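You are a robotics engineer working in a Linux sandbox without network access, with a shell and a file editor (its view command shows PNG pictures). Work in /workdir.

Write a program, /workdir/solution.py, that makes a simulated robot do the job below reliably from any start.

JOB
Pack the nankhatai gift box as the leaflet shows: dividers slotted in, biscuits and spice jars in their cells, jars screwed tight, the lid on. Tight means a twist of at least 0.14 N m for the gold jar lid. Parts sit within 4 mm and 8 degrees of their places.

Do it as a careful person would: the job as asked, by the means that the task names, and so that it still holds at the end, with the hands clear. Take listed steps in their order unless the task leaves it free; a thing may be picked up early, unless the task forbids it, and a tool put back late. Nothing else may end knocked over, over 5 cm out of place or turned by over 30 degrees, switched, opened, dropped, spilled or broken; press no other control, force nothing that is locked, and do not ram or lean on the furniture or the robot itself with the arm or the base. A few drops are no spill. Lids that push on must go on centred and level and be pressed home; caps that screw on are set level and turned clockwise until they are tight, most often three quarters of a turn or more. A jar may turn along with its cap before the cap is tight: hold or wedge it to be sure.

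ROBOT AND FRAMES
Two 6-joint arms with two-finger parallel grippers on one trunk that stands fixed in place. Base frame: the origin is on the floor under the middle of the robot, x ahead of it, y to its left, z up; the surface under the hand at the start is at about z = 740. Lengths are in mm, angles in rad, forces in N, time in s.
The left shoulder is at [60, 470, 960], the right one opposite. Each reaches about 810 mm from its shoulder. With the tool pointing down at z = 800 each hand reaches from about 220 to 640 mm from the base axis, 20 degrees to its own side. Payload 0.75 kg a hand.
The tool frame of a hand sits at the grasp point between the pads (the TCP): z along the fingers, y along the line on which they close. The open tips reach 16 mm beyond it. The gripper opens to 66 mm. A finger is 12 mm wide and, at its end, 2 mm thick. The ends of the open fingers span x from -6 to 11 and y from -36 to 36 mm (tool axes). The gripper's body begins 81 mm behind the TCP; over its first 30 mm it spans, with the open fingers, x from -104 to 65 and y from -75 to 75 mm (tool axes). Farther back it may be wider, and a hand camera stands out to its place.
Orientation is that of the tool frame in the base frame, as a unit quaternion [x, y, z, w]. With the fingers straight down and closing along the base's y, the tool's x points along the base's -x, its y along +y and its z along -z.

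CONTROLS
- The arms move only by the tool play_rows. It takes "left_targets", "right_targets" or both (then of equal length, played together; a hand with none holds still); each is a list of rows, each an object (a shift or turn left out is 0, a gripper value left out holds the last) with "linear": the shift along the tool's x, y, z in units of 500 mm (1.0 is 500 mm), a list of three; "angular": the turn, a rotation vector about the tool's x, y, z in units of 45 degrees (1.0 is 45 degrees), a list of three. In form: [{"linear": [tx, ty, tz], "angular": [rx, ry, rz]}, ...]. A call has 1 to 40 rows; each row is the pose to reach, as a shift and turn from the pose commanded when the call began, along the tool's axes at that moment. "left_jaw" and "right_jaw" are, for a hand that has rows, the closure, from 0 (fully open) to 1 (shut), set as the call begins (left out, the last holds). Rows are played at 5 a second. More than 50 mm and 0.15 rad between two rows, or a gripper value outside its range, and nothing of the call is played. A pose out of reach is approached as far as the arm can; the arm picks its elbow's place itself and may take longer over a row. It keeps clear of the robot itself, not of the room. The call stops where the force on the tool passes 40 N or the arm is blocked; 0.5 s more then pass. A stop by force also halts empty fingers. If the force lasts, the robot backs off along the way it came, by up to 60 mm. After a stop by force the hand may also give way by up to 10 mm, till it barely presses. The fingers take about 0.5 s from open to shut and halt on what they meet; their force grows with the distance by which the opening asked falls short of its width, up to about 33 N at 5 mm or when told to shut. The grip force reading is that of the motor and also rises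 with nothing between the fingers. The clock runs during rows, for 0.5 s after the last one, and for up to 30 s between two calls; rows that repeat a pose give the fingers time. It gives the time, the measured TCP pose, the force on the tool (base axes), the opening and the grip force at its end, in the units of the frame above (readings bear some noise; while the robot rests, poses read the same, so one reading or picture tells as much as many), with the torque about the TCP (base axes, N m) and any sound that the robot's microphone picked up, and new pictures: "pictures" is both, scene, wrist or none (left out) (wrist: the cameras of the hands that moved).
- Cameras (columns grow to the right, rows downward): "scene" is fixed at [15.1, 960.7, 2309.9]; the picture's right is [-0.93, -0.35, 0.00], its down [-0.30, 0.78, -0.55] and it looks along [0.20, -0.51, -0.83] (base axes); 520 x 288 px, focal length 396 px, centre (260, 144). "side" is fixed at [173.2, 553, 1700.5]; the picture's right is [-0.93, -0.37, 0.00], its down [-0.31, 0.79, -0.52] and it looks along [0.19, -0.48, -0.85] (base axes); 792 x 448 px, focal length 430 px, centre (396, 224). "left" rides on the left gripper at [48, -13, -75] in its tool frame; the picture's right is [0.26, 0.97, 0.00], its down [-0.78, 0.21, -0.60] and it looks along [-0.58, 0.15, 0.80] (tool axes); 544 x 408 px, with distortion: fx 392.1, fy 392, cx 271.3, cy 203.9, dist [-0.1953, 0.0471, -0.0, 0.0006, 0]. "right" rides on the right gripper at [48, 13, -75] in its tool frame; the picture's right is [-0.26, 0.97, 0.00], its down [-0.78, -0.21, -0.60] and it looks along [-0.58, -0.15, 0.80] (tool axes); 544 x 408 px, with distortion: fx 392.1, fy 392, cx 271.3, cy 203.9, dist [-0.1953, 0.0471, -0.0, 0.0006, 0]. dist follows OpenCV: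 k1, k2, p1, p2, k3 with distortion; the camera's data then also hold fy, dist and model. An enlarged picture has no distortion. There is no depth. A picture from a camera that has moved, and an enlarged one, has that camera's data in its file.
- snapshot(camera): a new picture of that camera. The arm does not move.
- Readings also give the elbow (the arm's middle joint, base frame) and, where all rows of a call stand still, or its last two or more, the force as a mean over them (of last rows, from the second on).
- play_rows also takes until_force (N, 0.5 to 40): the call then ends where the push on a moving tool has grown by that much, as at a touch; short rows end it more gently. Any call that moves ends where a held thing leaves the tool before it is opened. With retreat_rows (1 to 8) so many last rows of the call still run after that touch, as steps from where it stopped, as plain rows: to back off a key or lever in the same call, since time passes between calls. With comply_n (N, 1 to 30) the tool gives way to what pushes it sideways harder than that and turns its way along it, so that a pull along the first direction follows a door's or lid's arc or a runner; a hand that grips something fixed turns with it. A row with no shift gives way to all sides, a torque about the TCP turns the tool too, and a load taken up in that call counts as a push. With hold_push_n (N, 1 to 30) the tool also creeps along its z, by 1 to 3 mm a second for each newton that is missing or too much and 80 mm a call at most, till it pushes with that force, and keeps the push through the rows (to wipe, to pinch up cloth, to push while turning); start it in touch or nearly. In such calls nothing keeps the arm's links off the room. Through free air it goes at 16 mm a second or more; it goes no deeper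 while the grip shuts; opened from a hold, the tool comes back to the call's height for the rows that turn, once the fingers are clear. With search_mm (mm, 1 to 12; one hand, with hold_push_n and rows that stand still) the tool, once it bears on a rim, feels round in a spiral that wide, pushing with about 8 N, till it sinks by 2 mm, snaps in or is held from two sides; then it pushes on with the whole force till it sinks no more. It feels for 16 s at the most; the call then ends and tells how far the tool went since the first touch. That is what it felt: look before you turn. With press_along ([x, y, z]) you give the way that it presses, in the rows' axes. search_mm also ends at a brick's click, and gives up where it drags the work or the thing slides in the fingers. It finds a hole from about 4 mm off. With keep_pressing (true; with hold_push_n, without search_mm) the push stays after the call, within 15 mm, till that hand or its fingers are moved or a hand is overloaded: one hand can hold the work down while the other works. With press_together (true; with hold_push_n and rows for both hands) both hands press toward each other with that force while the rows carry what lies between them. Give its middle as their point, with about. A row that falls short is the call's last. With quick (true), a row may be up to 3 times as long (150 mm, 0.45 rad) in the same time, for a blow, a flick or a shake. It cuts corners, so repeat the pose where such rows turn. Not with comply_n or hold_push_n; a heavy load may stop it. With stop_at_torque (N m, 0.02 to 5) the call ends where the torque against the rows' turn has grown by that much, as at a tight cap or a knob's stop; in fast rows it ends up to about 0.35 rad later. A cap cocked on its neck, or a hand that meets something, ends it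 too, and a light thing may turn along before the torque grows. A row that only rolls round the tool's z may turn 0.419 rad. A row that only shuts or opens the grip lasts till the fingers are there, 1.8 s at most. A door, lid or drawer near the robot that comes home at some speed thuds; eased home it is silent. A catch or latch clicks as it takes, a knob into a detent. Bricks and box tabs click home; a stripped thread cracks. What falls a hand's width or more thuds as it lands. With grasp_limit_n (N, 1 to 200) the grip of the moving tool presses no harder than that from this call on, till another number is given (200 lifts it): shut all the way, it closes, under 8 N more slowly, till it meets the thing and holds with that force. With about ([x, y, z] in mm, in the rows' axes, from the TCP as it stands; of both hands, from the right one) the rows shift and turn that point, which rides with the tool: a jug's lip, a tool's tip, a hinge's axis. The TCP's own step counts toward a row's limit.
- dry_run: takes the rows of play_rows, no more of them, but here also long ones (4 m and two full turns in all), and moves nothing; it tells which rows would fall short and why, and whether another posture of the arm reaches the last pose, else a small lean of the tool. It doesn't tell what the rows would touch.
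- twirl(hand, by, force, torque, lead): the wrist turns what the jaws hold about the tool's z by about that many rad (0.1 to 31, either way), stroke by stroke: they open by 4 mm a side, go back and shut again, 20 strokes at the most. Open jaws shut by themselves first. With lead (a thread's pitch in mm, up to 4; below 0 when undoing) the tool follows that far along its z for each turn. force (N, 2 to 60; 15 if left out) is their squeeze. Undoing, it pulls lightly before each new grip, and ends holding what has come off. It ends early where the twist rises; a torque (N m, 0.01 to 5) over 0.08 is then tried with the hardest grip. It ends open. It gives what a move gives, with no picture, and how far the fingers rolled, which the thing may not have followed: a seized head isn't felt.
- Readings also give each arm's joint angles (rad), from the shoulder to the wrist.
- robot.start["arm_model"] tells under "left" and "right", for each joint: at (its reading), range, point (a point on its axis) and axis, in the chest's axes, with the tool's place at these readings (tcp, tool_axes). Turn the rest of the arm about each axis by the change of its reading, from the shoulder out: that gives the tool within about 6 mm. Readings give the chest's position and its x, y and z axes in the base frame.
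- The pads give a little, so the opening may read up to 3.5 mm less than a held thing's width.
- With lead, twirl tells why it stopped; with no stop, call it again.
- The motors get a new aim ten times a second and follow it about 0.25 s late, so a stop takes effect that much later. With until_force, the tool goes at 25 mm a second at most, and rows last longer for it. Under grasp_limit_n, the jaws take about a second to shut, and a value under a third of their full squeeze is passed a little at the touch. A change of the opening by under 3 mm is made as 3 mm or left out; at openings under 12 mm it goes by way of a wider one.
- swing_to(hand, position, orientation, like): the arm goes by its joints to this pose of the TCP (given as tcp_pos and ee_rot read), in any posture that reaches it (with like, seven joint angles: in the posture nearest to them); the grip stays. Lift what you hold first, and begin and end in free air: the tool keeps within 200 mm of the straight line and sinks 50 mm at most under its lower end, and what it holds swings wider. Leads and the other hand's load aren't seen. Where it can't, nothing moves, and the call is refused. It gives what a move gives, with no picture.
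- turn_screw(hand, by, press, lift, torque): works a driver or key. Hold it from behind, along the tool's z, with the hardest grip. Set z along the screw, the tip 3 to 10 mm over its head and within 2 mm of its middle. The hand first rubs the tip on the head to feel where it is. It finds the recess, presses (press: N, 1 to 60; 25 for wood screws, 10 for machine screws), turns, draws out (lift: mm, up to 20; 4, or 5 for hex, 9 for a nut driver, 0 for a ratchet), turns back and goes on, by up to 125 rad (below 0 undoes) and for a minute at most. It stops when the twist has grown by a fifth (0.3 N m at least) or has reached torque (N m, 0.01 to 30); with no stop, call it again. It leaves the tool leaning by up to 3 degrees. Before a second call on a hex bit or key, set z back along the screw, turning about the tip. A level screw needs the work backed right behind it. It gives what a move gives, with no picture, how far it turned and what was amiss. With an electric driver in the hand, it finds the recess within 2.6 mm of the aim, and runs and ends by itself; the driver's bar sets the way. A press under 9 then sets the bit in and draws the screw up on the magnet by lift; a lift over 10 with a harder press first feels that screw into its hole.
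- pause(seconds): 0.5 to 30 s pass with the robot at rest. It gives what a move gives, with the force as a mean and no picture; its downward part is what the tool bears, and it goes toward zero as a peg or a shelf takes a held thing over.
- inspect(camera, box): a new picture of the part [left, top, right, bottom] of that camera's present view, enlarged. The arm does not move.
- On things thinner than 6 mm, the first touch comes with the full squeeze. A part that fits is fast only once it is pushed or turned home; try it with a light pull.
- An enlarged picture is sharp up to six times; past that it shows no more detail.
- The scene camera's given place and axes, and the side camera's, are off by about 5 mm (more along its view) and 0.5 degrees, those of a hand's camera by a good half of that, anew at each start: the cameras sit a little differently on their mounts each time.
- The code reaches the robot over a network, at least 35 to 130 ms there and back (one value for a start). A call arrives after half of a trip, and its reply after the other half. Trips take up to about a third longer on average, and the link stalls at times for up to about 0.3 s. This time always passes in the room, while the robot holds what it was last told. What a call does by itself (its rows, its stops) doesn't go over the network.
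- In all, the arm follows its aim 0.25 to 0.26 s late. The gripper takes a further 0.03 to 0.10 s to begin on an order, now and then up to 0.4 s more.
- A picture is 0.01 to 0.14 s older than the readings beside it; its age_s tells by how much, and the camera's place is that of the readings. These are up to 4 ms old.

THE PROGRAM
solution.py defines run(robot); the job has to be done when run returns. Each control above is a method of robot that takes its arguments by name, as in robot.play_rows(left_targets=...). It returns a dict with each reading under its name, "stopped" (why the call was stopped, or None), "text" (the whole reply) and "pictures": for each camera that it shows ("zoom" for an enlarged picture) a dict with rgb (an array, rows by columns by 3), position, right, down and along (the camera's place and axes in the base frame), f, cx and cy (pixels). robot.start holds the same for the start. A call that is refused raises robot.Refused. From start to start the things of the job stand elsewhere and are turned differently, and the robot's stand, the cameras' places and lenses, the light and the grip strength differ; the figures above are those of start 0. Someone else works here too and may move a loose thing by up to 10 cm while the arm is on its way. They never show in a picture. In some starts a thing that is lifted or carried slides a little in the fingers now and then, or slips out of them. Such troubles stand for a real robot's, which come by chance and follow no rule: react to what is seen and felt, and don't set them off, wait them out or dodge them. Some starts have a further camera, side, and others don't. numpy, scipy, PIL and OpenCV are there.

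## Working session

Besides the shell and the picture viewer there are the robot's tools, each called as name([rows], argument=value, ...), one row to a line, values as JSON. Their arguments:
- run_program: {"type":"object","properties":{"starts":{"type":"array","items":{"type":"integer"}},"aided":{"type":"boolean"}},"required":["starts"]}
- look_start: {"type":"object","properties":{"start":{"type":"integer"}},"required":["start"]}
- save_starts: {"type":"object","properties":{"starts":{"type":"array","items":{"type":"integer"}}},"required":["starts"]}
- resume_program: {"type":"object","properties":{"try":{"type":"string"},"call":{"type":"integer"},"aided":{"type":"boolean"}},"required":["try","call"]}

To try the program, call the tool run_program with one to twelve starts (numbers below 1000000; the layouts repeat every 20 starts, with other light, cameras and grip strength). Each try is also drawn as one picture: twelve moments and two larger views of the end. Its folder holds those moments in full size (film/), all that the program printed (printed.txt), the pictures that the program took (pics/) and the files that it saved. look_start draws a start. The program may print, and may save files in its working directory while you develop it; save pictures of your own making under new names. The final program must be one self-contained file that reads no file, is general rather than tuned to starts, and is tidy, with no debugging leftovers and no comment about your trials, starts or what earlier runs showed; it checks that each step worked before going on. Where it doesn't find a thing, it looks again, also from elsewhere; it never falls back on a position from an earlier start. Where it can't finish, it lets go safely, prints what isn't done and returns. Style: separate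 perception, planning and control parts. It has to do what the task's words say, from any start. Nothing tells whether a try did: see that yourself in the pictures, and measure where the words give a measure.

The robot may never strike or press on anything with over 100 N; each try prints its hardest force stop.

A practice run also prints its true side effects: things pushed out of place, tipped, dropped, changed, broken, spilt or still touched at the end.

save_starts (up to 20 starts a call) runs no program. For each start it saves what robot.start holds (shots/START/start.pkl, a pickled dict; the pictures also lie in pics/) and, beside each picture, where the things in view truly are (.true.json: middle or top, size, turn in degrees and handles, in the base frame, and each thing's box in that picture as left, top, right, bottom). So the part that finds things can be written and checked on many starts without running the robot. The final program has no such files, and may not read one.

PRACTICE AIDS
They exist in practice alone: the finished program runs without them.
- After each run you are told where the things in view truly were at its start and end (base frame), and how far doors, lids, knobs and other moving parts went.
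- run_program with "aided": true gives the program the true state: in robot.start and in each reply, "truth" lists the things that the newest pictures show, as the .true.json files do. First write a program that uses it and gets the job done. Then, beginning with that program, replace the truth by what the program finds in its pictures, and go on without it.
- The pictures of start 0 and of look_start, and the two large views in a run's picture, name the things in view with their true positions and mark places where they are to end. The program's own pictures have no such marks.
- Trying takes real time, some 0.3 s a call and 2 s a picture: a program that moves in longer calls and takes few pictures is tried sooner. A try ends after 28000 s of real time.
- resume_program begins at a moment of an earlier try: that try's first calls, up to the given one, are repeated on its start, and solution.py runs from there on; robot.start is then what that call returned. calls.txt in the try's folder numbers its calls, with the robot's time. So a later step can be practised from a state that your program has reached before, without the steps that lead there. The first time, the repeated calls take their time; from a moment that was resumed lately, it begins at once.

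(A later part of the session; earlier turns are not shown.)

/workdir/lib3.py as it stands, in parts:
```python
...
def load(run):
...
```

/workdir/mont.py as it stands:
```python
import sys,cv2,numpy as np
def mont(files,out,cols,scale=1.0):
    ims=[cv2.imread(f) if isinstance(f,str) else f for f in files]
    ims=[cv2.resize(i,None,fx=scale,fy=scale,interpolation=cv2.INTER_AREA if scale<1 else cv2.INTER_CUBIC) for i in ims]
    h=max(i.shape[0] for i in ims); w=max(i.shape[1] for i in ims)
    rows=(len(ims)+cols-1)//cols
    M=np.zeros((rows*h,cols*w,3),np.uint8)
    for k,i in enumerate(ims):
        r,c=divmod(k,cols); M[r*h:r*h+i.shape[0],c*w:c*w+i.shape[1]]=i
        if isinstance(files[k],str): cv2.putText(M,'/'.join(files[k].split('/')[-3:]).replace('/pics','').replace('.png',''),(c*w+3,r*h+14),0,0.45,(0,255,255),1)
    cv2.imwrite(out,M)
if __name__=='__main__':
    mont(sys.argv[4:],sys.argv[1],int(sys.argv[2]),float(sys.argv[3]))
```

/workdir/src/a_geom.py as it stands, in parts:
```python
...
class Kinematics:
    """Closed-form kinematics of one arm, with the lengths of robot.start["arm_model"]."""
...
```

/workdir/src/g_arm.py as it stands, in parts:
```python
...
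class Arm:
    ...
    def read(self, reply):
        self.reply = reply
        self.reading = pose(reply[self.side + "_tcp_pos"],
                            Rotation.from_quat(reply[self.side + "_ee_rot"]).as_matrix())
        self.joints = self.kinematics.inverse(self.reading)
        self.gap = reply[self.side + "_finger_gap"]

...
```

```bash
cd /workdir; cat src/x0.py src/y1.py src/y2.py src/y3.py; cat lib3.py t36.py
```

```text
def aim(arm,target,dist,az,out=0,lat=0,yaw=0):
    R=rot_z(az)@rot_y(-out*DEG)@turn(EX*lat*DEG)@rot_z(yaw*DEG)@TOOL_DOWN
    m=arm.model.mount
    return pose(target-R@(m[:3,3]+m[:3,:3]@unit(np.array([0,-.27,1]))*dist),R)
def reach(arm,T):
    q=arm.model.joints(T); return q[2]>.15 and np.all(q>arm.kinematics.limits[:,0]+.05) and np.all(q<arm.kinematics.limits[:,1]-.05)
def heading(arm,p): return np.arctan2(*(p-arm.kinematics.shoulder)[[1,0]])
def quick_calib(robot):
    A={s:Arm(robot,s) for s in ('left','right')}
    A['left'].other,A['right'].other=A['right'],A['left']
    t=[t for t in robot.start['truth'] if t['name']=='gift box'][0]
    cal=Calibration([a.model for a in A.values()]); cal.new_place(flat_pose(*t['centre'][:2],740,t['yaw']*DEG))
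    A['right'].swing(pose([300,-450,1000],TOOL_DOWN))
    for side,sg in (('left',-1),('right',1)):
        a=A[side]; first=True
        for dist,yaw,out,lat in ((300,0,10,0),(230,0,25,0),(400,0,40,0),(250,40,15,25),(250,90,20,0),(250,-40,15,-25),(250,-90,20,0),(350,-30,30,-20),(350,30,30,20)):
            b=cal.box(); T=aim(a,b[:3,3],dist,heading(a,b[:3,3]),out,lat,yaw)
            if not reach(a,T): continue
            a.swing(T,pictures='wrist'); p=a.picture()
            f=fit_outline([p],box_outline,b,[15,15,10,.08,.08,.08],(30,20,12,6,3,2))
            if f.good(.6,80): cal.add(a.model,a.joints,p,f)
            t0=time.time(); r=cal.solve(); print(side,f.matched,f.seen,r,round(time.time()-t0,2))
        a.swing(pose([300,-450*sg,1000],TOOL_DOWN))
        print(a.model.errors*a.model.SPREAD/np.r_[[DEG]*6,1,1,1,[DEG]*3,1,1,1,[DEG]*3])
    print(cal.places)
    for a in A.values(): a.shot0=robot.start['pictures'][a.side]
    return A,cal
SAVED=[]
def keep(name,p,arm):
    SAVED.append((name,p.rgb.astype(np.uint8),p.camera,p.focal,p.centre,p.dist,arm.tool,arm.gap)); pickle.dump(SAVED,open('views.pkl','wb'))
def zoom(arm,P,w):
    p=arm.picture(); c=p.project(P); h=w*.75
    x=np.clip(c[0]-w/2,0,544-w); y=np.clip(c[1]-h/2,0,408-h)
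    shot=arm.robot.inspect(camera=arm.side,box=[int(x),int(y),int(x+w),int(y+h)])['pictures']['zoom']
    return Picture(shot,p.camera)
from functools import partial
LONG=partial(divider_outline,length=192,notch_at=31.25,notches_up=True); SHORT=partial(divider_outline,length=177,notch_at=28.75,notches_up=False)
def fmt(d): return np.r_[d[:3],d[3:]/DEG]
def grasp(yaw,tip,tilt=0,pad=2.5):
    R=rot_z(yaw)@rot_y(-tilt)@TOOL_DOWN
    return pose(np.array(tip,float)-R@[pad,0,16],R)
def rep(tag,a,T=None):
    r=a.reply; print(tag,'t',round(r['t'],1),'err',None if T is None else fmt(difference(a.tool,T)),'F',r[a.side+'_ft_force'],'M',r[a.side+'_torque'],'gap',a.gap,r[a.side+'_grip_force'],r['stopped'],[l for l in r['text'].split('\n') if not l.startswith(('left_','right_','t:','chest','pictures','truth','left joints','right joints'))])
def go(a,T,z=880,**k):
    a.move(shifted(a.tool,[0,0,max(0,z-a.tool[2,3])]),hold=0); a.swing(shifted(T,[0,0,max(0,z-T[2,3])]),hold=0); a.move(T,**k)
def fine(a,T,tol=.5,**k):
    for i in range(3):
        d=difference(a.tool,T)
        if norm(d[:3])<tol and norm(d[3:])<.25*DEG: break
        a.move(T,hold=2,**k)
def look(a,P,dist,yaw=0,out=0):
    for o in range(out,50,5):
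        T=aim(a,P,dist,heading(a,P),o,0,yaw)
        if reach(a,T): break
    go(a,T,pictures='wrist',opening=66); p=a.picture(); keep('v',p,a); return p
def truth(robot,n,i=0):
    t=[t for t in robot.last['truth'] if n in t['name']][i]; return flat_pose(*t['centre'][:2],t['foot_top_z'][0],t['yaw']*DEG)
def watch(a,box,w=300):
    cam=a.tool@a.model.mount; p=Picture(a.robot.start['pictures'][a.side] if not hasattr(a,'shot0') else a.shot0,cam); c=p.project(box[:3,3]+[0,0,25]); h=w*.75
    x=np.clip(c[0]-w/2,0,544-w); y=np.clip(c[1]-h/2,0,408-h)
    z=Picture(a.robot.inspect(camera=a.side,box=[int(x),int(y),int(x+w),int(y+h)])['pictures']['zoom'],cam); keep('w',z,a); return z
def best_yaw(a,P,G,ns=2):
    c=[P@pose((0,0,0),rot_z(k*2*np.pi/ns)) for k in range(ns)]
    return min(c,key=lambda P:abs(a.model.joints(P@G)[5]))
FLAT=[5,5,.3,.002,.002,.05]

def seebox(R,box,w=330):
    z=watch(R,box,w); fb=fit_outline([z],box_outline,box,[3,3,1,.003,.003,.02],(8,4,3,2)); print(' box',fmt(difference(fb.pose,box)),fb.matched,fb.seen)
    return z,flat_pose(*fb.pose[:2,3],740,yaw_of(fb.pose))
def observer(R,box,dist=430,out=20):
    T=aim(R,box[:3,3]+[0,0,25],dist,heading(R,box[:3,3]),out); m=R.model.mount
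    go(R,T,opening=66)

def resume(robot,ck):
    robot=Log(robot); st=load_state(robot,'/workdir/runs/'+ck)
    for a in st[0].values(): a.read(robot.start); a.drag=np.zeros(6); a.command=a.joints+a.lag(a.joints,0)
    return (robot,)+tuple(st)
def seek_view(a,target,dist,out,az=None,lat=0,yaw=0):
    for o in range(out,60,4):
        T=aim(a,np.array(target,float),dist,heading(a,np.array(target)) if az is None else az,o,lat,yaw)
        if reach(a,T) and a.model.joints(T)[2]>.35: return T
LOOSE=[20,20,15,.1,.1,.1]
def setup(robot):
    A={s:Arm(robot,s) for s in ('left','right')}; L,R=A['left'],A['right']; L.other,R.other=R,L
    R.swing(pose([300,-450,1000],TOOL_DOWN))
    L.swing(seek_view(L,(500,0,750),450,10),pictures='wrist'); p=L.picture(); keep('first',p,L)
    t0=time.time(); f=search_box([p],LOOSE); print('search',f.pose[:3,3],yaw_of(f.pose)/DEG,f.matched,f.seen,round(time.time()-t0,1))
    cal=Calibration([a.model for a in A.values()]); cal.new_place(f.pose); cal.add(L.model,L.joints,p,f); cal.solve()
    for a,sg in ((L,1),(R,-1)):
        fl=[]
        for dist,yaw,out,lat in ((320,0,10,0),(230,0,25,0),(400,0,40,0),(250,40,15,25),(250,90,20,0),(250,-40,15,-25),(250,-90,20,0),(350,-30,30,-20),(350,30,30,20)):
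            b=cal.box(); T=seek_view(a,b[:3,3],dist,out,None,lat,yaw)
            if T is None: print('no view',dist,yaw); continue
            a.swing(T,pictures='wrist'); p=a.picture()
            f=fit_outline([p],box_outline,b,LOOSE,(30,20,12,6,3,2)); tag=''
            if not f.good(.6,80):
                keep('bad',p,a); tag='S%d/%d'%(f.matched,f.seen); f=search_box([p],LOOSE)
                if f is None: print('none'); continue
                if abs(wrapped(yaw_of(f.pose)-yaw_of(b)))>np.pi/2: f.pose=f.pose@pose(rotation=rot_z(np.pi))
            if f.good(.6,80): cal.add(a.model,a.joints,p,f); fl.append(floor_tones(p,f.pose))
            r=cal.solve(); print(a.side,tag,f.matched,f.seen,end=' | ')
        print(r.round(1)); a.cast=(np.median(np.vstack(fl),0)-WHITE).astype(np.float32); print(a.side,'cast',a.cast,np.array([np.median(x,0) for x in fl]).std(0))
        a.swing(pose([300,450*sg,1000],TOOL_DOWN))
    print(cal.places)
    for a in A.values(): a.shot0=robot.start['pictures'][a.side]
    return A,cal
def run(robot):
    robot=Log(robot); truth0=robot.start['truth']; A,cal=setup(robot)
    save_state(robot,'cal',(A,cal))
    for a,sg in ((A['left'],1),(A['right'],-1)):
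        for x,y in ((300,150),(450,150),(600,150),(600,450),(450,450),(300,450)):
            a.swing(seek_view(a,(x,y*sg,750),390,-10,0),pictures='wrist'); keep('survey '+a.side,a.picture(),a)
        names=('divider','square','gold') if sg>0 else ('biscuit','box lid'); n=0
        for t in truth0:
            if not any(k in t['name'] for k in names): continue
            if not t['tilt'] and np.random.rand()>.35: continue
            P=np.array(t['centre']); big='divider' in t['name'] or 'box lid' in t['name']
            for out,lat in ((-12,0),(15,25 if n%2 else -25)):
                T=seek_view(a,P,260 if big else 170,out,None,lat)
                if T is not None: go(a,T,pictures='wrist'); keep('close '+a.side,a.picture(),a)
            n+=1
            T=pose([P[0],P[1],860],TOOL_DOWN)
            if reach(a,T) and n<5:
                a.move(shifted(T,[0,0,20])); a.move(T,step=8); e=[norm(difference(a.tool,T)[:3])]
                for i in range(3): a.move(T,hold=2); e.append(norm(difference(a.tool,T)[:3]))
                print('servo',a.joints[2].round(2),np.array(e),a.stickiness)
        go(a,pose([300,450*sg,1000],TOOL_DOWN))
    pickle.dump(({s:a.cast for s,a in A.items()},cal.box(),truth0),open('extra.pkl','wb'))
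def keep(name,p,arm):
    SAVED.append((name,cv2.imencode('.png',p.rgb.astype(np.uint8))[1].tobytes(),p.camera,p.focal,p.centre,p.dist,arm.tool,arm.gap))
def seek_view(a,target,dist,out,az=None,lat=0,yaw=0):
    for o in range(out,60,4):
        T=aim(a,np.array(target,float),dist,heading(a,np.array(target)) if az is None else az,o,lat,yaw)
        if reach(a,T) and a.model.joints(T)[2]>.35: return T
LOOSE=[20,20,15,.1,.1,.1]
MOVES=[]
_settle=Arm.settle
def settle(self,before):
    MOVES.append((self.side,before,self.joints,self.command.copy(),self.drag.copy())); _settle(self,before); MOVES[-1]+=(self.command.copy(),)
Arm.settle=settle
def setup(robot):
    A={s:Arm(robot,s) for s in ('left','right')}; L,R=A['left'],A['right']; L.other,R.other=R,L
    R.swing(pose([300,-450,1000],TOOL_DOWN))
    L.swing(seek_view(L,(500,0,750),450,10),pictures='wrist'); p=L.picture(); keep('first',p,L)
    f=search_box([p],LOOSE); print('search',f.pose[:3,3],round(yaw_of(f.pose)/DEG),f.matched,f.seen,end=' ')
    L.swing(seek_view(L,f.pose[:3,3],420,10),pictures='wrist'); p=L.picture(); keep('second',p,L)
    f=search_box([p],LOOSE); print('search',f.pose[:3,3],round(yaw_of(f.pose)/DEG),f.matched,f.seen)
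    cal=Calibration([a.model for a in A.values()]); cal.new_place(f.pose); cal.add(L.model,L.joints,p,f); cal.solve()
    for a,sg in ((L,1),(R,-1)):
        fl=[]
        for dist,yaw,out,lat in ((320,0,10,0),(230,0,25,0),(400,0,40,0),(250,40,15,25),(250,90,20,0),(250,-40,15,-25),(250,-90,20,0),(350,-30,30,-20),(350,30,30,20)):
            b=cal.box(); T=seek_view(a,b[:3,3],dist,out,None,lat,yaw)
            if T is None: print('no view',dist,yaw); continue
            a.swing(T,pictures='wrist'); p=a.picture()
            f=fit_outline([p],box_outline,b,LOOSE,(30,20,12,6,3,2)); tag=''
            if not f.good(.6,80):
                keep('bad '+a.side,p,a); tag='S%d/%d'%(f.matched,f.seen); f=search_box([p],LOOSE)
                if f is None: print('none'); continue
                if abs(wrapped(yaw_of(f.pose)-yaw_of(b)))>np.pi/2: f.pose=f.pose@pose(rotation=rot_z(np.pi))
                print(a.side,tag,f.matched,f.seen,end=' | ')
            if f.good(.6,80): cal.add(a.model,a.joints,p,f); fl.append(floor_tones(p,f.pose))
            r=cal.solve()
        a.cast=(np.median(np.vstack(fl),0)-WHITE).astype(np.float32)
        a.swing(pose([300,450*sg,1000],TOOL_DOWN))
    print(len(r),r.max().round(1),np.median(r).round(1),cal.places)
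    return A,cal
def run(robot):
    truth0=robot.start['truth']; A,cal=setup(robot); S=[]; E=[]
    for a,sg in ((A['left'],1),(A['right'],-1)):
        for x,y in ((330,60),(470,60),(610,60),(610,270),(470,270),(330,270),(330,480),(470,480),(610,480)):
            a.swing(seek_view(a,(x,y*sg,750),390,-10,0),pictures='wrist'); S.append(a.picture()); keep('survey '+a.side,S[-1],a)
        names=('square',) if sg>0 else ('biscuit',)
        todo=[(np.array(t['centre']),'close') for t in truth0 if any(k in t['name'] for k in names)]
        if sg>0:
            g=[g for g in disc_guesses(TopView(S,756,2),[.13,.72,-.4],[.08,.17,.5],21) if norm(g[:2]-cal.box()[:2,3])>150 and g[1]>0][:3]
            todo+=[(np.array([x,y,750]),'close') for x,y,s in g]
            todo+=[(np.array(t['centre']),'wide') for t in truth0 if 'divider' in t['name']][::3]
        else: todo+=[(np.array(t['centre']),'wide') for t in truth0 if 'box lid' in t['name']]
        for n,(P,tag) in enumerate(todo):
            for out,lat in ((-12,0),(15,25 if n%2 else -25))[:1 if tag=='wide' else 2]:
                T=seek_view(a,P,170 if tag=='close' else 260 if sg>0 else 330,out,None,lat)
                if T is not None: a.swing(T,pictures='wrist'); keep(tag+' '+a.side,a.picture(),a)
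            T=pose([P[0],P[1],870],TOOL_DOWN)
            if reach(a,T) and n<2:
                a.swing(shifted(T,[0,0,20])); a.move(T,step=8); e=[norm(difference(a.tool,T)[:3])]
                for i in range(3): a.move(T,hold=2); e.append(norm(difference(a.tool,T)[:3]))
                E.append(e)
        a.swing(pose([300,450*sg,1000],TOOL_DOWN))
    print(np.array(E).round(1).tolist())
    pickle.dump(SAVED,open('views.pkl','wb'))
    pickle.dump(({s:a.cast for s,a in A.items()},cal.box(),truth0,MOVES),open('extra.pkl','wb'))
np.set_printoptions(precision=1,suppress=True,linewidth=220,formatter={'float':lambda v:'%5.1f'%v})
def run(robot):
    A={s:Arm(robot,s) for s in ('left','right')}; L,R=A['left'],A['right']; L.other,R.other=R,L
    R.swing(pose([300,-450,1000],TOOL_DOWN))
    J=lambda: np.array(L.reply['left_joint angles'])[L.kinematics.joints]
    P=np.array([400,0,880.]); T=pose(P,rot_z(heading(L,P))@TOOL_DOWN); L.swing(shifted(T,[0,0,25]));L.move(T,step=8); print('elbow',L.joints[2])
    L.play([L.joints+L.lag(L.joints,0)],hold=3)
    for mm,n in ((.05,1),(.15,1),(.4,1),(.9,1),(1.4,1),(2,20)):
        out=[]; j0=J()
        for k in range(12):
            s=(1,-1)[k%2]
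            L.call('play_rows',left_targets=[dict(linear=[0,s*mm/500*(i+1)/n,0],angular=[0,0,0]) for i in range(n)]); out.append((J()-j0)*1000)
        out=np.array(out); print(mm,n,out[:,2].round().astype(int))
import pickle,cv2,numpy as np,glob,time
src=''.join(open(f'/workdir/src/{n}.py').read() for n in ('a_geom','b_vision','c_parts','d_find','e_calib','f_scene','g_plan'))
exec(src)
from mont import mont
np.set_printoptions(precision=2,suppress=True,linewidth=200)
exec(''.join(open('/workdir/lib2.py').readlines()[5:]))
def load(run):
    V=pickle.load(open(run+'/views.pkl','rb')); casts,box,truth=pickle.load(open(run+'/extra.pkl','rb'))[:3]
    out=[]
    for v in V:
        side='right' if 'right' in v[0] else 'left'
        rgb=v[1] if isinstance(v[1],np.ndarray) else cv2.imdecode(np.frombuffer(v[1],np.uint8),1)
        p=Picture(dict(rgb=rgb,f=v[3][0],fy=v[3][1],cx=v[4][0]+.5,cy=v[4][1]+.5,dist=v[5]),v[2],casts[side]); p.tool=v[6]; p.gap=v[7]; p.name=v[0]
        out.append(fingers(p))
    return out,box,truth
def untone(t):
    r,y,b=t[...,0],t[...,1],t[...,2]
    g=b-(r-y)/3; l=np.stack([g-y,g,g+r],-1)
    return np.clip(np.exp(l)*190,0,255).astype(np.uint8)
from lib3 import *
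import sys,os
st=pickle.load(open('/workdir/shots/0/start.pkl','rb'))
def models():
    out=[]
    for side in ('left','right'):
        k=Kinematics(st,side); m=HandModel(k,reading(st,side),st['pictures'][side]); m.side=side[0]; out.append(m)
    return out
def scene_of(r):
    f='runs/%s/scene.pkl'%r
    if not os.path.exists(f):
        P,box,truth=load('runs/'+r); S=[p for p in P if 'survey' in p.name]
        sc=Scene(); sc.box=box; sc.edges,sc.fixtures=find_surroundings(S,box); sc.take_stock(S)
        pickle.dump((box,sc.edges,[(b.pose,b.half) for b in sc.fixtures],[(t.kind.name,t.pose) for t in sc.things]),open(f,'wb'))
    box,edges,fx,th=pickle.load(open(f,'rb')); sc=Scene(); sc.box=box; sc.edges=edges; sc.fixtures=[Block(*b) for b in fx]
    sc.things=[Thing([k for k in KINDS if k.name==n][0],p) for n,p in th]; return sc
def desc(m,T): return '%d°e%.2f'%(tilt_of(T)/DEG,m.joints(T)[2])
def simulate(sc,M):
    out=[]
    while sc.to_do():
        step=easiest_step(M,sc)
        th=choose_thing(M,sc,step) if step.kind else None
        opts=[take_option(m,th,sc.obstacles(th)) for m in M] if th else None
        for n in range(3):
            s=plan_slide(M,M,sc,step,opts)
            if s is None: break
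            s.goal=s.path[-1]; old=sc.box
            for t in sc.packed(): t.pose=s.goal@inverse(old)@t.pose
            sc.box=s.goal; out.append('\n   SLIDE %s(%d,%d,%d n%d)'%(s.model.side,*s.goal[:2,3],yaw_of(s.goal)/DEG,len(s.path)))
        if th is None:
            c,m=min(((twist_costs(m,sc.box,step),m) for m in M),key=lambda x:x[0]); sc.packed_for(step.jar).shape=TIGHT_JAR
            out.append('tw:%s e%.2f'%(m.side,m.joints(pose((sc.box@step.place)[:3,3]+10*EZ,TOOL_DOWN))[2])); continue
        (c,g),m=min(((plan_grasp(m,sc,th,step),m) for m in M),key=lambda x:x[0][0])
        if not np.isfinite(c): out.append('FAIL '+step.name); break
        o=take_option(m,th,sc.obstacles(th)); h=o.holds[[np.allclose(x,g) for x in o.grasps].index(True)]
        c2,pl=plan_place(m,sc,th,step,h); G=GRIPS[th.shape]
        cl=lambda T,op:clearances(T[None],hand_points(op),[b for b in sc.obstacles(th)[1:] if b.half[2]>5]).min()
        out.append('%s:%s[%s o%d %d/%d]'%(step.kind.name[:4],m.side,(desc(m,th.pose@g)+' ')*int(m.joints(th.pose@g)[2]<.9)+desc(m,sc.box@pl@h),apply(h,PAD)[0],cl(th.pose@g,G.opening),cl(sc.box@shifted(pl,G.drop*EZ)@h,G.release)))
        if step.jar: sc.things.remove(th); sc.packed_for(step.jar).shape=CLOSED_JAR
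        else: th.pose=sc.box@pl; th.packed=step
    return out
if __name__=='__main__':
  for r in sys.argv[1:] or ['023_start27','023_start32','023_start36','023_start38','023_start39','022_start24']:
    sc=scene_of(r); t0=time.time(); print(r,sc.box[:2,3]); print('  ',' '.join(simulate(sc,models())),round(time.time()-t0),'s')
```

```bash
cd /workdir; for f in x1 x2 x3 x4 x6 x7 x8; do echo "#### $f"; cat src/$f.py; done; cat lib2.py; ls runs
```

```text
#### x1
def aim(arm,target,dist,az,out=0,lat=0,yaw=0):
    R=rot_z(az)@rot_y(-out*DEG)@turn(EX*lat*DEG)@rot_z(yaw*DEG)@TOOL_DOWN
    m=arm.model.mount
    return pose(target-R@(m[:3,3]+m[:3,:3]@unit(np.array([0,-.27,1]))*dist),R)
def reach(arm,T):
    q=arm.model.joints(T); return q[2]>.15 and np.all(q>arm.kinematics.limits[:,0]+.05) and np.all(q<arm.kinematics.limits[:,1]-.05)
def heading(arm,p): return np.arctan2(*(p-arm.kinematics.shoulder)[[1,0]])
def quick_calib(robot):
    A={s:Arm(robot,s) for s in ('left','right')}
    t=[t for t in robot.start['truth'] if t['name']=='gift box'][0]
    cal=Calibration([a.model for a in A.values()]); cal.new_place(flat_pose(*t['centre'][:2],740,t['yaw']*DEG))
    A['right'].swing(pose([300,-450,1000],TOOL_DOWN))
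    for side,sg in (('left',-1),('right',1)):
        a=A[side]; first=True
        for dist,yaw,out,lat in ((300,0,10,0),(230,0,25,0),(400,0,40,0),(250,40,15,25),(250,90,20,0),(250,-40,15,-25),(250,-90,20,0),(350,-30,30,-20),(350,30,30,20)):
            b=cal.box(); T=aim(a,b[:3,3],dist,heading(a,b[:3,3]),out,lat,yaw)
            if not reach(a,T): continue
            a.swing(T,pictures='wrist'); p=a.picture()
            f=fit_outline([p],box_outline,b,[15,15,10,.08,.08,.08],(30,20,12,6,3,2))
            if f.good(.6,80): cal.add(a.model,a.joints,p,f)
            t0=time.time(); r=cal.solve(); print(side,f.matched,f.seen,r,round(time.time()-t0,2))
        a.swing(pose([300,-450*sg,1000],TOOL_DOWN))
        print(a.model.errors*a.model.SPREAD/np.r_[[DEG]*6,1,1,1,[DEG]*3,1,1,1,[DEG]*3])
    print(cal.places)
    return A,cal
SAVED=[]
def keep(name,p,arm):
    SAVED.append((name,p.rgb.astype(np.uint8),p.camera,p.focal,p.centre,p.dist,arm.tool,arm.gap)); pickle.dump(SAVED,open('views.pkl','wb'))
def zoom(arm,P,w):
    p=arm.picture(); c=p.project(P); h=w*.75
    x=np.clip(c[0]-w/2,0,544-w); y=np.clip(c[1]-h/2,0,408-h)
    shot=arm.robot.inspect(camera=arm.side,box=[int(x),int(y),int(x+w),int(y+h)])['pictures']['zoom']
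    return Picture(shot,p.camera)
def run(robot):
    robot=Log(robot); A,cal=quick_calib(robot); L,R=A['left'],A['right']
    tr=robot.start['truth']
    def get(n,i=0): return np.array([t['centre'] for t in tr if n in t['name']][i])
    for a,P,views in ((L,get('pistachio'),((150,0,0),(170,0,35),(150,-90,0))),(L,get('clove'),((150,0,0),(170,0,35))),(L,get('saffron'),((150,0,0),)),(L,get('gold jar'),((150,0,0),(170,0,35))),
        (L,get('long'),((230,0,30),(200,-60,0))),(L,get('short'),((260,0,30),)),(R,get('cardamom'),((150,0,0),(190,0,35))),(R,get('cocoa'),((150,0,0),)),(R,get('box lid'),((300,0,10),(320,0,40),(190,0,10)))):
        for dist,yaw,out in views:
            T=aim(a,P,dist,heading(a,P),out,0,yaw)
            if not reach(a,T): print('no',P); continue
            a.move(shifted(a.tool,[0,0,max(0,900-a.tool[2,3])])); a.swing(shifted(T,[0,0,max(0,900-T[2,3])])); a.move(T,pictures='wrist'); keep('v',a.picture(),a)
            if dist<200: keep('z',zoom(a,P,220),a)
    # the fingers
    L.move(shifted(L.tool,[0,0,100])); R.move(shifted(R.tool,[0,0,100]))
    R.swing(aim(R,np.array([350,130,930.]),280,1.3,50,0,0),pictures='wrist')
    for yaw,op in ((0,66),(-90,66),(-90,30),(-90,0)):
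        L.swing(pose([350,130,900],rot_z(yaw*DEG)@TOOL_DOWN),opening=op,hold=4,pictures='wrist'); keep('own',L.picture(),L)
        R.reply={}; keep('other',zoom(R,np.array([350,130,930.]),280),L)
#### x2
def run(robot):
    robot=Log(robot); A={s:Arm(robot,s) for s in ('left','right')}
    d=min([t['centre'] for t in robot.start['truth'] if 'long div' in t['name']])
    P=np.array([d[0]+225,d[1]-300+70,860.])
    A['right'].swing(pose([300,-450,1000],TOOL_DOWN))
    a=A['left']; T=aim(a,P,400,0,30)
    a.swing(T,pictures='wrist'); p=a.picture()
    cv2.imwrite('leaf0.png',p.rgb[::-1,::-1,::-1].astype(np.uint8)); keep('v',p,a)
    z=zoom(a,P+[-15,-100,-30],260); cv2.imwrite('leaf1.png',z.rgb[::-1,::-1,::-1].astype(np.uint8))
    z=zoom(a,P+[0,110,0],220); cv2.imwrite('leaf2.png',z.rgb[::-1,::-1,::-1].astype(np.uint8))
#### x3
def run(robot):
    robot=Log(robot); T0={n:[flat_pose(*t['centre'][:2],t['foot_top_z'][0],t['yaw']*DEG) for t in robot.start['truth'] if n in t['name']] for n in ('long','short','saffron','pistachio','clove','gold','rose','cocoa','cardamom','box lid')}
    A,cal=quick_calib(robot); L,R=A['left'],A['right']; box=cal.box()
    G=grasp(np.pi/2,(-96.5,0,12)); T=box@G
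    go(L,shifted(T,[0,0,30]),opening=30); L.move(T,step=10); L.grip(0,20)
    new=flat_pose(360,25,740,-90*DEG); T=new@inverse(box)@L.tool
    L.move(T,step=8,touch=True); L.grip(30); L.move(shifted(L.tool,[0,0,60]))
    p=look(L,new[:3,3],300,0,10); f=fit_outline([p],box_outline,new,[10,10,.3,.002,.002,.1],(20,12,6,3,2)); box=f.pose; print('box',fmt(difference(box,new)),f.matched,f.seen)
    observer(R,box); z,box=seebox(R,box)
    for name,i,ol,slot in (('long',0,LONG,flat_pose(0,28.75,6.3)),('long',1,LONG,flat_pose(0,-28.75,6.3)),('short',0,SHORT,flat_pose(31.25,0,6.3,np.pi/2)),('short',1,SHORT,flat_pose(-31.25,0,6.3,np.pi/2))):
        P=T0[name][i]; p=look(L,P[:3,3],240,0,15)
        f=fit_outline([p],ol,P,[3,3,.5,.005,.005,.02],(6,4,3,2)); print(name,i,'found',fmt(difference(f.pose,P)),f.matched,f.seen)
        G=grasp(0,(0,0,9)); P=best_yaw(L,f.pose,G); T=P@G
        go(L,shifted(T,[0,0,20]),opening=20); L.move(T,step=8); L.grip(0); rep('gripped',L,T); held=inverse(L.tool)@P; held[1,3]=0
        L.move(shifted(L.tool,[0,0,15]),step=5)
        S=best_yaw(L,box@slot,inverse(held)); T=shifted(S,[0,0,45])@inverse(held)
        go(L,T,z=850)
        for h in (26,16,8,0):
            T=shifted(S,[0,0,h])@inverse(held); L.move(T,step=4,touch=h<20); rep('down %d'%h,L,T)
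        L.grip(16); go(L,pose([330,300,900],L.tool[:3,:3]))
        z,box=seebox(R,box); fd=fit_outline([z],ol,box@slot,[2,2,3,.02,.03,.02],(6,4,3,2))
        print(' after div',fmt(difference(fd.pose,box@slot)),fd.matched,fd.seen)
    save_state(robot,'div',(A,cal,T0,box))
    for name,x in (('saffron',-62.5),('pistachio',0),('clove',62.5)):
        P=T0[name][0]; p=look(L,P[:3,3]+[0,0,30],150)
        f=fit_outline([p],jar_outline,P,[3,3,.5,.005,.005,.02],(8,4,3,2)); print(name,'found',fmt(difference(f.pose,P)),f.matched,f.seen)
        G=grasp(0,(0,0,23)); P=best_yaw(L,f.pose,G,4); T=P@G
        go(L,shifted(T,[0,0,30]),opening=66); L.move(T,step=8); L.grip(0,20); rep('gripped',L,T); held=inverse(L.tool)@P; held[1,3]=0
        S=best_yaw(L,box@flat_pose(x,0,6.3),inverse(held)); T=shifted(S,[0,0,50])@inverse(held)
        go(L,T,z=880,pictures='wrist'); p=L.picture(); keep('own',p,L); rep('hover',L,T)
        f=fit_outline([p],jar_outline,L.tool@held,[2,2,2,.03,.03,.03],(12,6,3,2)); print(' in hand',fmt(difference(f.pose,L.tool@held)),f.matched,f.seen)
        watch(R,shifted(L.tool,[0,0,-25]),120)
        for h in (26,8,0):
            T=shifted(S,[0,0,h])@inverse(held); L.move(T,step=5,touch=h<2); rep('down %d'%h,L,T)
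        L.grip(56); L.move(shifted(L.tool,[0,0,60]))
    save_state(robot,'jar',(A,cal,T0,box))
#### x4
def run(robot):
    robot=Log(robot); L=Arm(robot,'left'); K=L.kinematics
    rng=np.random.default_rng(1); out=[]
    def step(dq,hold=1,n=1):
        o=inverse(K.forward(L.command)); rows=[]
        for k in range(1,n+1):
            row=o@K.forward(L.command+dq*k/n); rows.append({"linear": (row[:3, 3] / 500).tolist(), "angular": (rotvec(row) / (np.pi / 4)).tolist()})
        L.command=L.command+dq; q0=L.joints.copy()
        L.read(robot.play_rows(left_targets=rows+rows[-1:]*hold))
        print('cmd',(dq*1000).round(1),'got',((L.joints-q0)*1000).round(1),'play',((L.command-L.joints-L.lag(L.joints,0))*1000).round(1), L.reply['left_ft_force'])
    for P,yaw in (((380,40,830),-50),((420,330,830),40)):
        T=pose(P,rot_z(yaw*DEG)@TOOL_DOWN); L.swing(T); 
        L.read(robot.swing_to(hand='left',position=list(map(float,P)),orientation=Rotation.from_matrix(T[:3,:3]).as_quat().tolist())); L.command=K.inverse(T)
        print('pose',P,L.joints,'F',((L.lag(L.joints,1)-L.lag(L.joints,0))*1000))
        s=np.array([1,1,1,1,-1,1.])
        for sg in (1,-1):
            step(sg*s*np.array([10,45,20,10,15,10])/1000,n=3)
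            for d,h in ((2,1),(2,1),(2,1),(2,3),(5,1),(5,1),(5,0),(5,3),(1,1),(1,1),(0,1),(0,5)): step(sg*s*d/1000,h)
        for k in range(6): step((-1)**k*s*np.array([10,45,20,10,15,10])/1000,n=(3,3,1,1,8,8)[k])
#### x6
E6=np.eye(6)[5]
def run(robot):
    robot=Log(robot); A,cal,T0,box=load_state(robot,'/workdir/runs/017_start0/ck_cap0.pkl'); L,R=A['left'],A['right']
    rep('start',L); U=L.tool; base=L.command.copy()
    for F in (2,4,6):
        L.play([base+L.bend(-F*EZ)],hold=3); rep('press %d'%F,L,U); print('   ',(L.command-L.joints-L.lag(L.joints,0))*1000)
    for stroke in range(3):
        c=L.command.copy(); n=int((c[5]+2.95)/.1)
        L.play([c-E6*.1*k for k in range(1,n+1,1)][:40],stop_at_torque=.12,hold=0); rep('roll',L,U); print(L.joints)
        if not L.reply['stopped']:
            c=L.command.copy(); n=int((c[5]+2.95)/.1)
            L.play([c-E6*.1*k for k in range(1,n+1,1)],stop_at_torque=.12,hold=0); rep('roll',L,U); print(L.joints)
        if L.reply['stopped']:
            print(L.reply['text'][-400:])
            c=L.joints+L.lag(L.joints,0)+L.bend(-6*EZ)
            for k in range(0,14):
                L.play([c-E6*.04*k],hold=2); rep('step %.2f'%L.joints[5],L,U)
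                if L.reply['left_torque'][2]>.33: break
            break
        here=L.joints.copy(); L.drag=np.zeros(6); L.play([here+L.lag(here,0)],hold=2); rep('eased',L,U)
        L.grip(54); rep('open',L,U)
        L.play([L.command+E6*3.5]); rep('wound',L,U); here[5]=L.joints[5]; V=L.model.tool(here); fine(L,V); rep('fine',L,V)
        L.grip(0,30); rep('gripped',L,V); L.play([L.command+L.bend(-6*EZ)],hold=2); rep('press',L,V)
    here=L.joints.copy(); here[5]+=18*DEG; L.drag=np.zeros(6); L.play([L.joints+L.lag(here,0)],hold=1); rep('eased',L,U); L.play([here+L.lag(here,E6)],hold=2); rep('back',L,U); print(L.joints,here)
    L.grip(54); L.move(shifted(L.tool,[0,0,90])); go(L,pose([330,300,900],TOOL_DOWN)); z,box=seebox(R,box)
#### x7
E6=np.eye(6)[5]
def run(robot):
    robot,A,cal,T0,box=resume(robot,'017_start0/ck_cap0.pkl'); L,R=A['left'],A['right']
    L.move(shifted(L.tool,[0,0,20])); z,box=seebox(R,box)
    for k in (1,2,0):
        x=(-62.5,0,62.5)[k]
        J=box@flat_pose(x,0,6.3+36); p=look(L,J[:3,3]+[0,0,12],150)
        f=fit_outline([p],lambda e:(lambda o:(o.ring(20.6,12,ANY),o)[1])(Outline()),J,[3,3,.3,.005,.005,.02],(20,8,4,2)); print('cap',fmt(difference(f.pose,J)),f.matched,f.seen)
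        if f.share<.5: return
        P=flat_pose(*f.pose[:2,3],J[2,3],heading(L,J[:3,3])+2.9); G=grasp(0,(0,0,1),pad=0.5); U=P@G
        go(L,shifted(U,[0,0,30]),opening=54); L.move(U,step=8); fine(L,U); rep('at',L,U); L.grip(0,200); rep('gripped',L,U)
        c=L.command+L.bend(-(8,5,8)[k]*EZ); L.play([c],hold=2); rep('pressed',L,U)
        hi=0
        for j in range(1,60):
            L.play([c-E6*.1*j],hold=2); lag=L.joints[5]-L.command[5]; r=L.reply
            print('%.1f lag %.1f M %.2f'%(.1*j,lag*1000,r['left_torque'][2]),fmt(difference(L.tool,U))[:3],r['left_ft_force'],L.gap,r['left_grip_force'],r['stopped'],r.get('sound'),[l for l in r['text'].split('\n') if 'sound' in l or 'crack' in l])
            hi+=lag>.028
            if hi>5 or lag>.09 or L.reply['stopped'] or L.joints[5]<-2.9: break
        L.drag=np.zeros(6); L.play([L.joints+L.lag(L.joints,0)],hold=1)
        L.grip(52); L.move(shifted(L.tool,[0,0,90]))
        go(L,pose([330,300,900],TOOL_DOWN)); z=watch(R,box,330); fb=fit_outline([z],box_outline,box,[10,10,1,.003,.003,.2],(40,30,20,12,8,4,3,2)); print(' box',fmt(difference(fb.pose,box)),fb.matched,fb.seen)
        if fb.share<.5: return
        box=flat_pose(*fb.pose[:2,3],740,yaw_of(fb.pose))
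#### x8
def ringfit(p,P,r,h,reach=(20,10,5,3,2)):
    return fit_outline([p],lambda e:(lambda o:(o.ring(r,h,ANY),o)[1])(Outline()),P,[5,5,.3,.003,.003,.02],reach)
def run(robot):
    robot,A,cal,T0,box=resume(robot,'017_start0/ck_cap0.pkl'); L,R=A['left'],A['right']
    L.move(shifted(L.tool,[0,0,20])); R.move(shifted(R.tool,[0,0,5])); z,box=seebox(R,box)
    # the hand's shape
    T=pose([380,-120,960],TOOL_DOWN); R.swing(T)
    V=aim(L,T[:3,3]+[0,0,70],380,-1.2,50); print(reach(L,V)); L.swing(V,pictures='wrist',opening=66); p=L.picture(); keep('hand',p,R)
    for yaw in (-1.2,-1.2+np.pi/2):
        R.swing(pose(T[:3,3],rot_z(yaw)@TOOL_DOWN),opening=48); keep('hand',Picture(robot.snapshot(camera='left')['pictures']['left'],L.tool@L.model.mount),R)
        keep('hand',zoom(L,R.tool[:3,3]+[0,0,30],160),R)
    R.swing(pose([300,-400,950],TOOL_DOWN)); observer(L,box); z,box=seebox(L,box)
    for name,i,cx,cy,tilt,yaw in (('cocoa',1,62.5,-57.5,0,0),('rose',0,0,-57.5,0,0),('cardamom',1,62.5,57.5,0,45),('cocoa',0,-62.5,57.5,24,47)):
        P=T0[name][i]
        if name!='cardamom':
            for d,o in ((250,0),(150,30)): look(R,P[:3,3]+[0,0,25],d,0,o)
        p=look(R,P[:3,3]+[0,0,25],150); P=flat_pose(*P[:3,3],yaw*DEG)
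        f=fit_outline([p],biscuit_outline,P,[5,5,.3,.003,.003,.02],(10,5,3,2)); print(name,fmt(difference(f.pose,P)),f.matched,f.seen)
        P=shifted(P,[-1,1.2,0]); G=grasp(0,(0,0,15),tilt*DEG); T=P@G
        go(R,shifted(T,[0,0,35]),opening=62,pictures='wrist'); keep('hover',R.picture(),R); R.move(T,step=8); fine(R,T); rep('at',R,T); R.grip(0,4,rows=1); rep('gripped',R,T); R.grip(0,4,rows=3); rep('gripped',R,T); held=inverse(R.tool)@P; held[1,3]=0
        S=flat_pose(*apply(box,[cx,cy,6.3]),yaw*DEG); T=shifted(S,[0,0,60])@inverse(held); print(R.model.joints(T))
        go(R,T,z=880,pictures='wrist'); keep('own',R.picture(),R); rep('over',R,T)
        watch(L,shifted(R.tool,[0,0,-35]),140)
        for h in (30,15,5):
            T=shifted(S,[0,0,h])@inverse(held); R.move(T,step=5,touch=h<20); rep('down %d'%h,R,T)
        watch(L,shifted(R.tool,[0,0,-35]),140)
        R.grip(R.gap+6,30); R.move(shifted(R.tool,[0,0,70]))
    R.swing(pose([300,-400,950],TOOL_DOWN));  z,box=seebox(L,box); p=look(R,box[:3,3]+[0,0,25],300)
    save_state(robot,'bis',(A,cal,T0,box))
    P=T0['box lid'][0]; p=look(R,P[:3,3]+[0,0,55],300); f=fit_outline([p],lid_outline,P,[5,5,.5,.005,.005,.03],(10,5,3,2)); print('lid',fmt(difference(f.pose,P)),f.matched,f.seen); P=f.pose
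    G=grasp(heading(R,P[:3,3])-yaw_of(P),(0,0,60)); T=P@G
    go(R,shifted(T,[0,0,35]),opening=45,z=900); R.move(T,step=8); fine(R,T); rep('at',R,T); R.grip(0,200); rep('gripped',R,T); held=inverse(R.tool)@P; held[1,3]=0
    R.move(shifted(R.tool,[0,0,20]),step=5,pictures='wrist'); keep('own',R.picture(),R); rep('lifted',R,shifted(T,[0,0,20]))
    S=best_yaw(R,shifted(box,[0,0,6.3]),inverse(held)); T=shifted(S,[0,0,62])@inverse(held); print(R.model.joints(T))
    go(R,T,z=T[2,3],pictures='wrist'); p=R.picture(); keep('own',p,R); rep('over',R,T)
    f=fit_outline([p],lid_outline,R.tool@held,[3,3,3,.05,.05,.05],(20,10,5,3,2)); print('in hand',fmt(difference(f.pose,R.tool@held)),f.matched,f.seen)
    z=watch(L,shifted(box,[0,0,40]),400); f=fit_outline([z],lid_outline,R.tool@held,[3,3,3,.05,.05,.05],(20,10,5,3,2)); print('observer',fmt(difference(f.pose,R.tool@held)),f.matched,f.seen)
    if f.share>.6: held=inverse(R.tool)@f.pose
    save_state(robot,'lid',(A,cal,T0,box,held,S))
    for h in (40,27,18,10,4,-1):
        T=shifted(S,[0,0,h])@inverse(held); R.move(T,step=4,touch=h<22); rep('down %d'%h,R,T)
        if h in (27,10,-1):
            z=watch(L,shifted(box,[0,0,20]),400); f=fit_outline([z],lid_outline,R.tool@held,[3,3,3,.05,.05,.05],(10,5,3,2)); print('   observer',fmt(difference(f.pose,shifted(S,[0,0,h]))),f.matched,f.seen)
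        if R.tool[2,3]-T[2,3]>5: break
    R.grip(45); R.move(shifted(R.tool,[0,0,70])); R.swing(pose([300,-400,950],TOOL_DOWN)); z=watch(L,shifted(box,[0,0,20]),400)
import pickle,cv2,numpy as np
src=''.join(open(f'/workdir/src/{n}.py').read() for n in ('a_geom','b_vision','c_parts','e_calib'))
exec(src)
from mont import mont
np.set_printoptions(precision=2,suppress=True,linewidth=200)
def pic(v):
    p=Picture(dict(rgb=v[1],f=v[3][0],fy=v[3][1],cx=v[4][0]+.5,cy=v[4][1]+.5,dist=v[5]),v[2]); p.tool=v[6]; p.gap=v[7]; return p
def ray(p,px):
    px=np.asarray(px,float).reshape(-1,1,2)
    K=np.array([[p.focal[0],0,p.centre[0]],[0,p.focal[1],p.centre[1]],[0,0,1]])
    u=cv2.undistortPointsIter(px,K,p.dist,None,None,(3,50,1e-9))[:,0]
    return np.c_[u,np.ones(len(u))]@p.camera[:3,:3].T
def onplane(p,px,P0,n):
    r=ray(p,px); e=p.camera[:3,3]; return e+r*(((P0-e)@n)/(r@n))[:,None]
def rectify(p,T,xr,yr,k,gain=1.0,grid=10):
    """view of plane z=0 of pose T"""
    xs=np.arange(xr[0],xr[1],1/k)+.5/k; ys=np.arange(yr[0],yr[1],1/k)+.5/k
    X,Y=np.meshgrid(xs,ys); P=apply(T,np.stack([X,Y,0*X],-1))
    px=p.project(P).astype(np.float32)
    im=cv2.remap(p.rgb,px,None,cv2.INTER_CUBIC)
    im=np.clip(255*(np.clip(im,0,255)/255)**(1/gain),0,255).astype(np.uint8)[:,:,::-1].copy()
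    ov=im.copy()
    for x in range(int(np.ceil(xr[0]/grid))*grid,int(xr[1])+1,grid):
        u=int((x-xr[0])*k); cv2.line(ov,(u,0),(u,im.shape[0]),(0,255,255),1); cv2.putText(im,str(x),(u+2,12),0,.4,(0,255,255),1)
    for y in range(int(np.ceil(yr[0]/grid))*grid,int(yr[1])+1,grid):
        u=int((y-yr[0])*k); cv2.line(ov,(0,u),(im.shape[1],u),(0,255,255),1); cv2.putText(im,str(y),(2,u-2),0,.4,(0,255,255),1)
    return cv2.addWeighted(im,.75,ov,.25,0)
def draw(p,outline,P,k=1,im=None,col=(0,255,255),reach=2,blocks=()):
    if im is None: im=cv2.resize(np.clip(p.rgb*min(3,200/np.percentile(p.rgb,98)),0,255)[:,:,::-1].astype(np.uint8),None,fx=k,fy=k,interpolation=cv2.INTER_CUBIC)
    pts,al,ac,st=outline(apply(inverse(P),p.camera[:3,3])).arrays(P)
    px=p.project(pts); ok=p.shows(px)
    for b in blocks: ok&=~b.cuts(p.camera[:3,3],pts)
    for q in px[ok]: cv2.circle(im,tuple(((q+.5)*k*16-8).astype(int)),14,col,-1,cv2.LINE_AA,4)
    return im
def fingers(p):
    for s in (-1,1): p.hide(apply(p.tool,finger_points(p.gap,s)))
    return p
def log(run):
    f=open(run+'/log.pkl','rb'); out=[]
    while 1:
        try: out.append(pickle.load(f))
        except Exception: return out
def shot(p):
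    p=dict(p); p['rgb']=cv2.imdecode(np.frombuffer(p['rgb'],np.uint8),1); return p
def fmt(d): return np.r_[d[:3],d[3:]/DEG]
def reading(r,side): return pose(r[side+'_tcp_pos'],Rotation.from_quat(r[side+'_ee_rot']).as_matrix())
002_start2
003_start2
004_start0
005_start0
006_start15
006_start16
006_start4
007_start0
007_start8
008_start0
009_start1
009_start11
009_start16
009_start23
009_start4
009_start7
010_start3
011_start0
012_start0
013_start0
014_start0
015_start0
016_start0
017_start0
018_start0
019_start0
020_start0
021_start0
022_start24
022_start31
023_start27
023_start32
023_start35
023_start36
023_start38
023_start39
024_start32
025_start32
026_start32
027_start32
```

View /workdir/start0/pics/000_side.png

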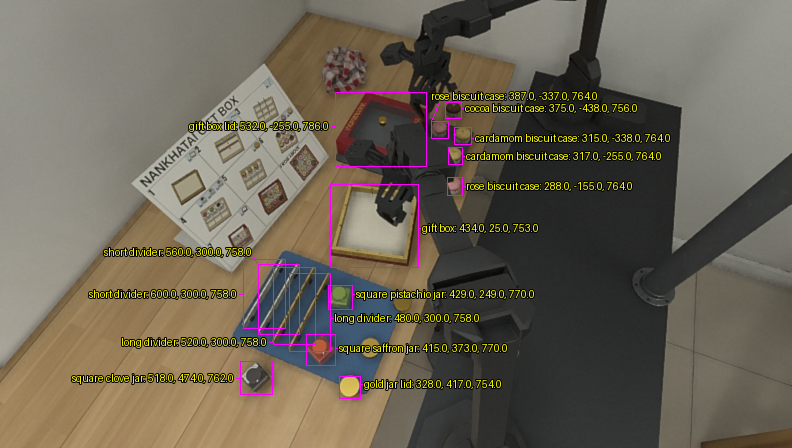

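```bash
cd /workdir; for r in 018 019 020; do echo $r; wc -l runs/${r}_start0/printed.txt; done; ls runs/020_start0 runs/020_start0/film | head -40; grep -l "lag" runs/0*/printed.txt; cut -c1-60 runs/019_start0/printed.txt | awk 'NR<4 || NR%1==0' | grep -E "lag|cap|box" | awk '{ if ($2=="lag") printf "%s:%s/%s ", $1,$3,$5; else print "\n"$0 }'
```

```text
018
77 runs/018_start0/printed.txt
019
35 runs/019_start0/printed.txt
020
40 runs/020_start0/printed.txt
runs/020_start0:
calls.txt
film
film.png
log.pkl
pics
printed.txt
solution.py
views.pkl

runs/020_start0/film:
00_544s.png
01_544s.png
02_574s.png
03_574s.png
04_574s.png
05_604s.png
06_604s.png
07_639s.png
08_639s.png
09_639s.png
10_640s.png
11_640s.png
runs/020_start0/printed.txt

 box [ 0.3   0.2  -0.24  0.05 -0.03 -0.09] 284 368
```

```bash
cd /workdir; cat > t38.py <<'E'
from lib3 import *
st=pickle.load(open('/workdir/shots/0/start.pkl','rb')); K=Kinematics(st,'left')
for r in ('019','020','021'):
    print(r); print(open(f'runs/{r}_start0/printed.txt').read().count('lag'))
E
python3 t38.py; grep -E "lag|cap|box" runs/021_start0/printed.txt | awk '{ if ($2=="lag") printf "%s:%s/%s ", $1,$3,$5; else print "\n"$0 }' | cut -c1-1500; cat run.txt | head -30 | cut -c1-300
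```

```text
019
0
020
29
021
0

 box [-0.47 -0.06 -0.3   0.03 -0.05 -0.76] 275 365

 box [-0.19 -0.01  0.03 -0.02 -0.03  0.01] 293 377

 box [ 0.14  0.16  0.01  0.03 -0.05  0.07] 272 373
```

```bash
cd /workdir; grep -E "lag|cap|box" runs/020_start0/printed.txt | awk '{ if ($2=="lag") printf "%s:%s/%s ", $1,$3,$5; else print "\n"$0 }' | cut -c1-1500; echo; grep -E "step|roll|twist|Nm|N m" runs/018_start0/printed.txt | cut -c1-170 | tail -24
```

```text
 box [-0.51  0.18 -0.26  0.04 -0.03 -0.81] 278 367

cap [-0.52 -1.14  0.32 -0.07 -0.1   0.  ] 44 48
0.1:11.8/-0.01 0.2:9.4/0.02 0.3:10.6/0.02 0.4:8.9/0.04 0.5:9.8/0.05 0.6:19.3/0.06 0.7:22.5/0.11 0.8:27.8/0.14 0.9:33.6/0.17 1.0:34.7/0.21 1.1:46.9/0.30 1.2:52.0/0.40 1.3:56.1/0.43 1.4:37.1/0.24 
 box [-0.03  1.1  -0.22  0.03 -0.04 -0.54] 280 367

cap [-0.45 -1.44  0.27 -0.08 -0.08  0.  ] 36 48
0.1:8.5/0.03 0.2:5.9/0.03 0.3:6.5/0.03 0.4:1.1/0.00 0.5:6.0/0.03 0.6:12.1/0.06 0.7:15.5/0.07 0.8:24.6/0.18 0.9:24.4/0.21 1.0:28.3/0.26 1.1:35.0/0.31 1.2:39.1/0.28 1.3:35.7/0.35 1.4:34.7/0.35 1.5:34.7/0.36 
 box [ 10.     3.73   0.75   0.06  -0.03 -10.21] 31 378
```

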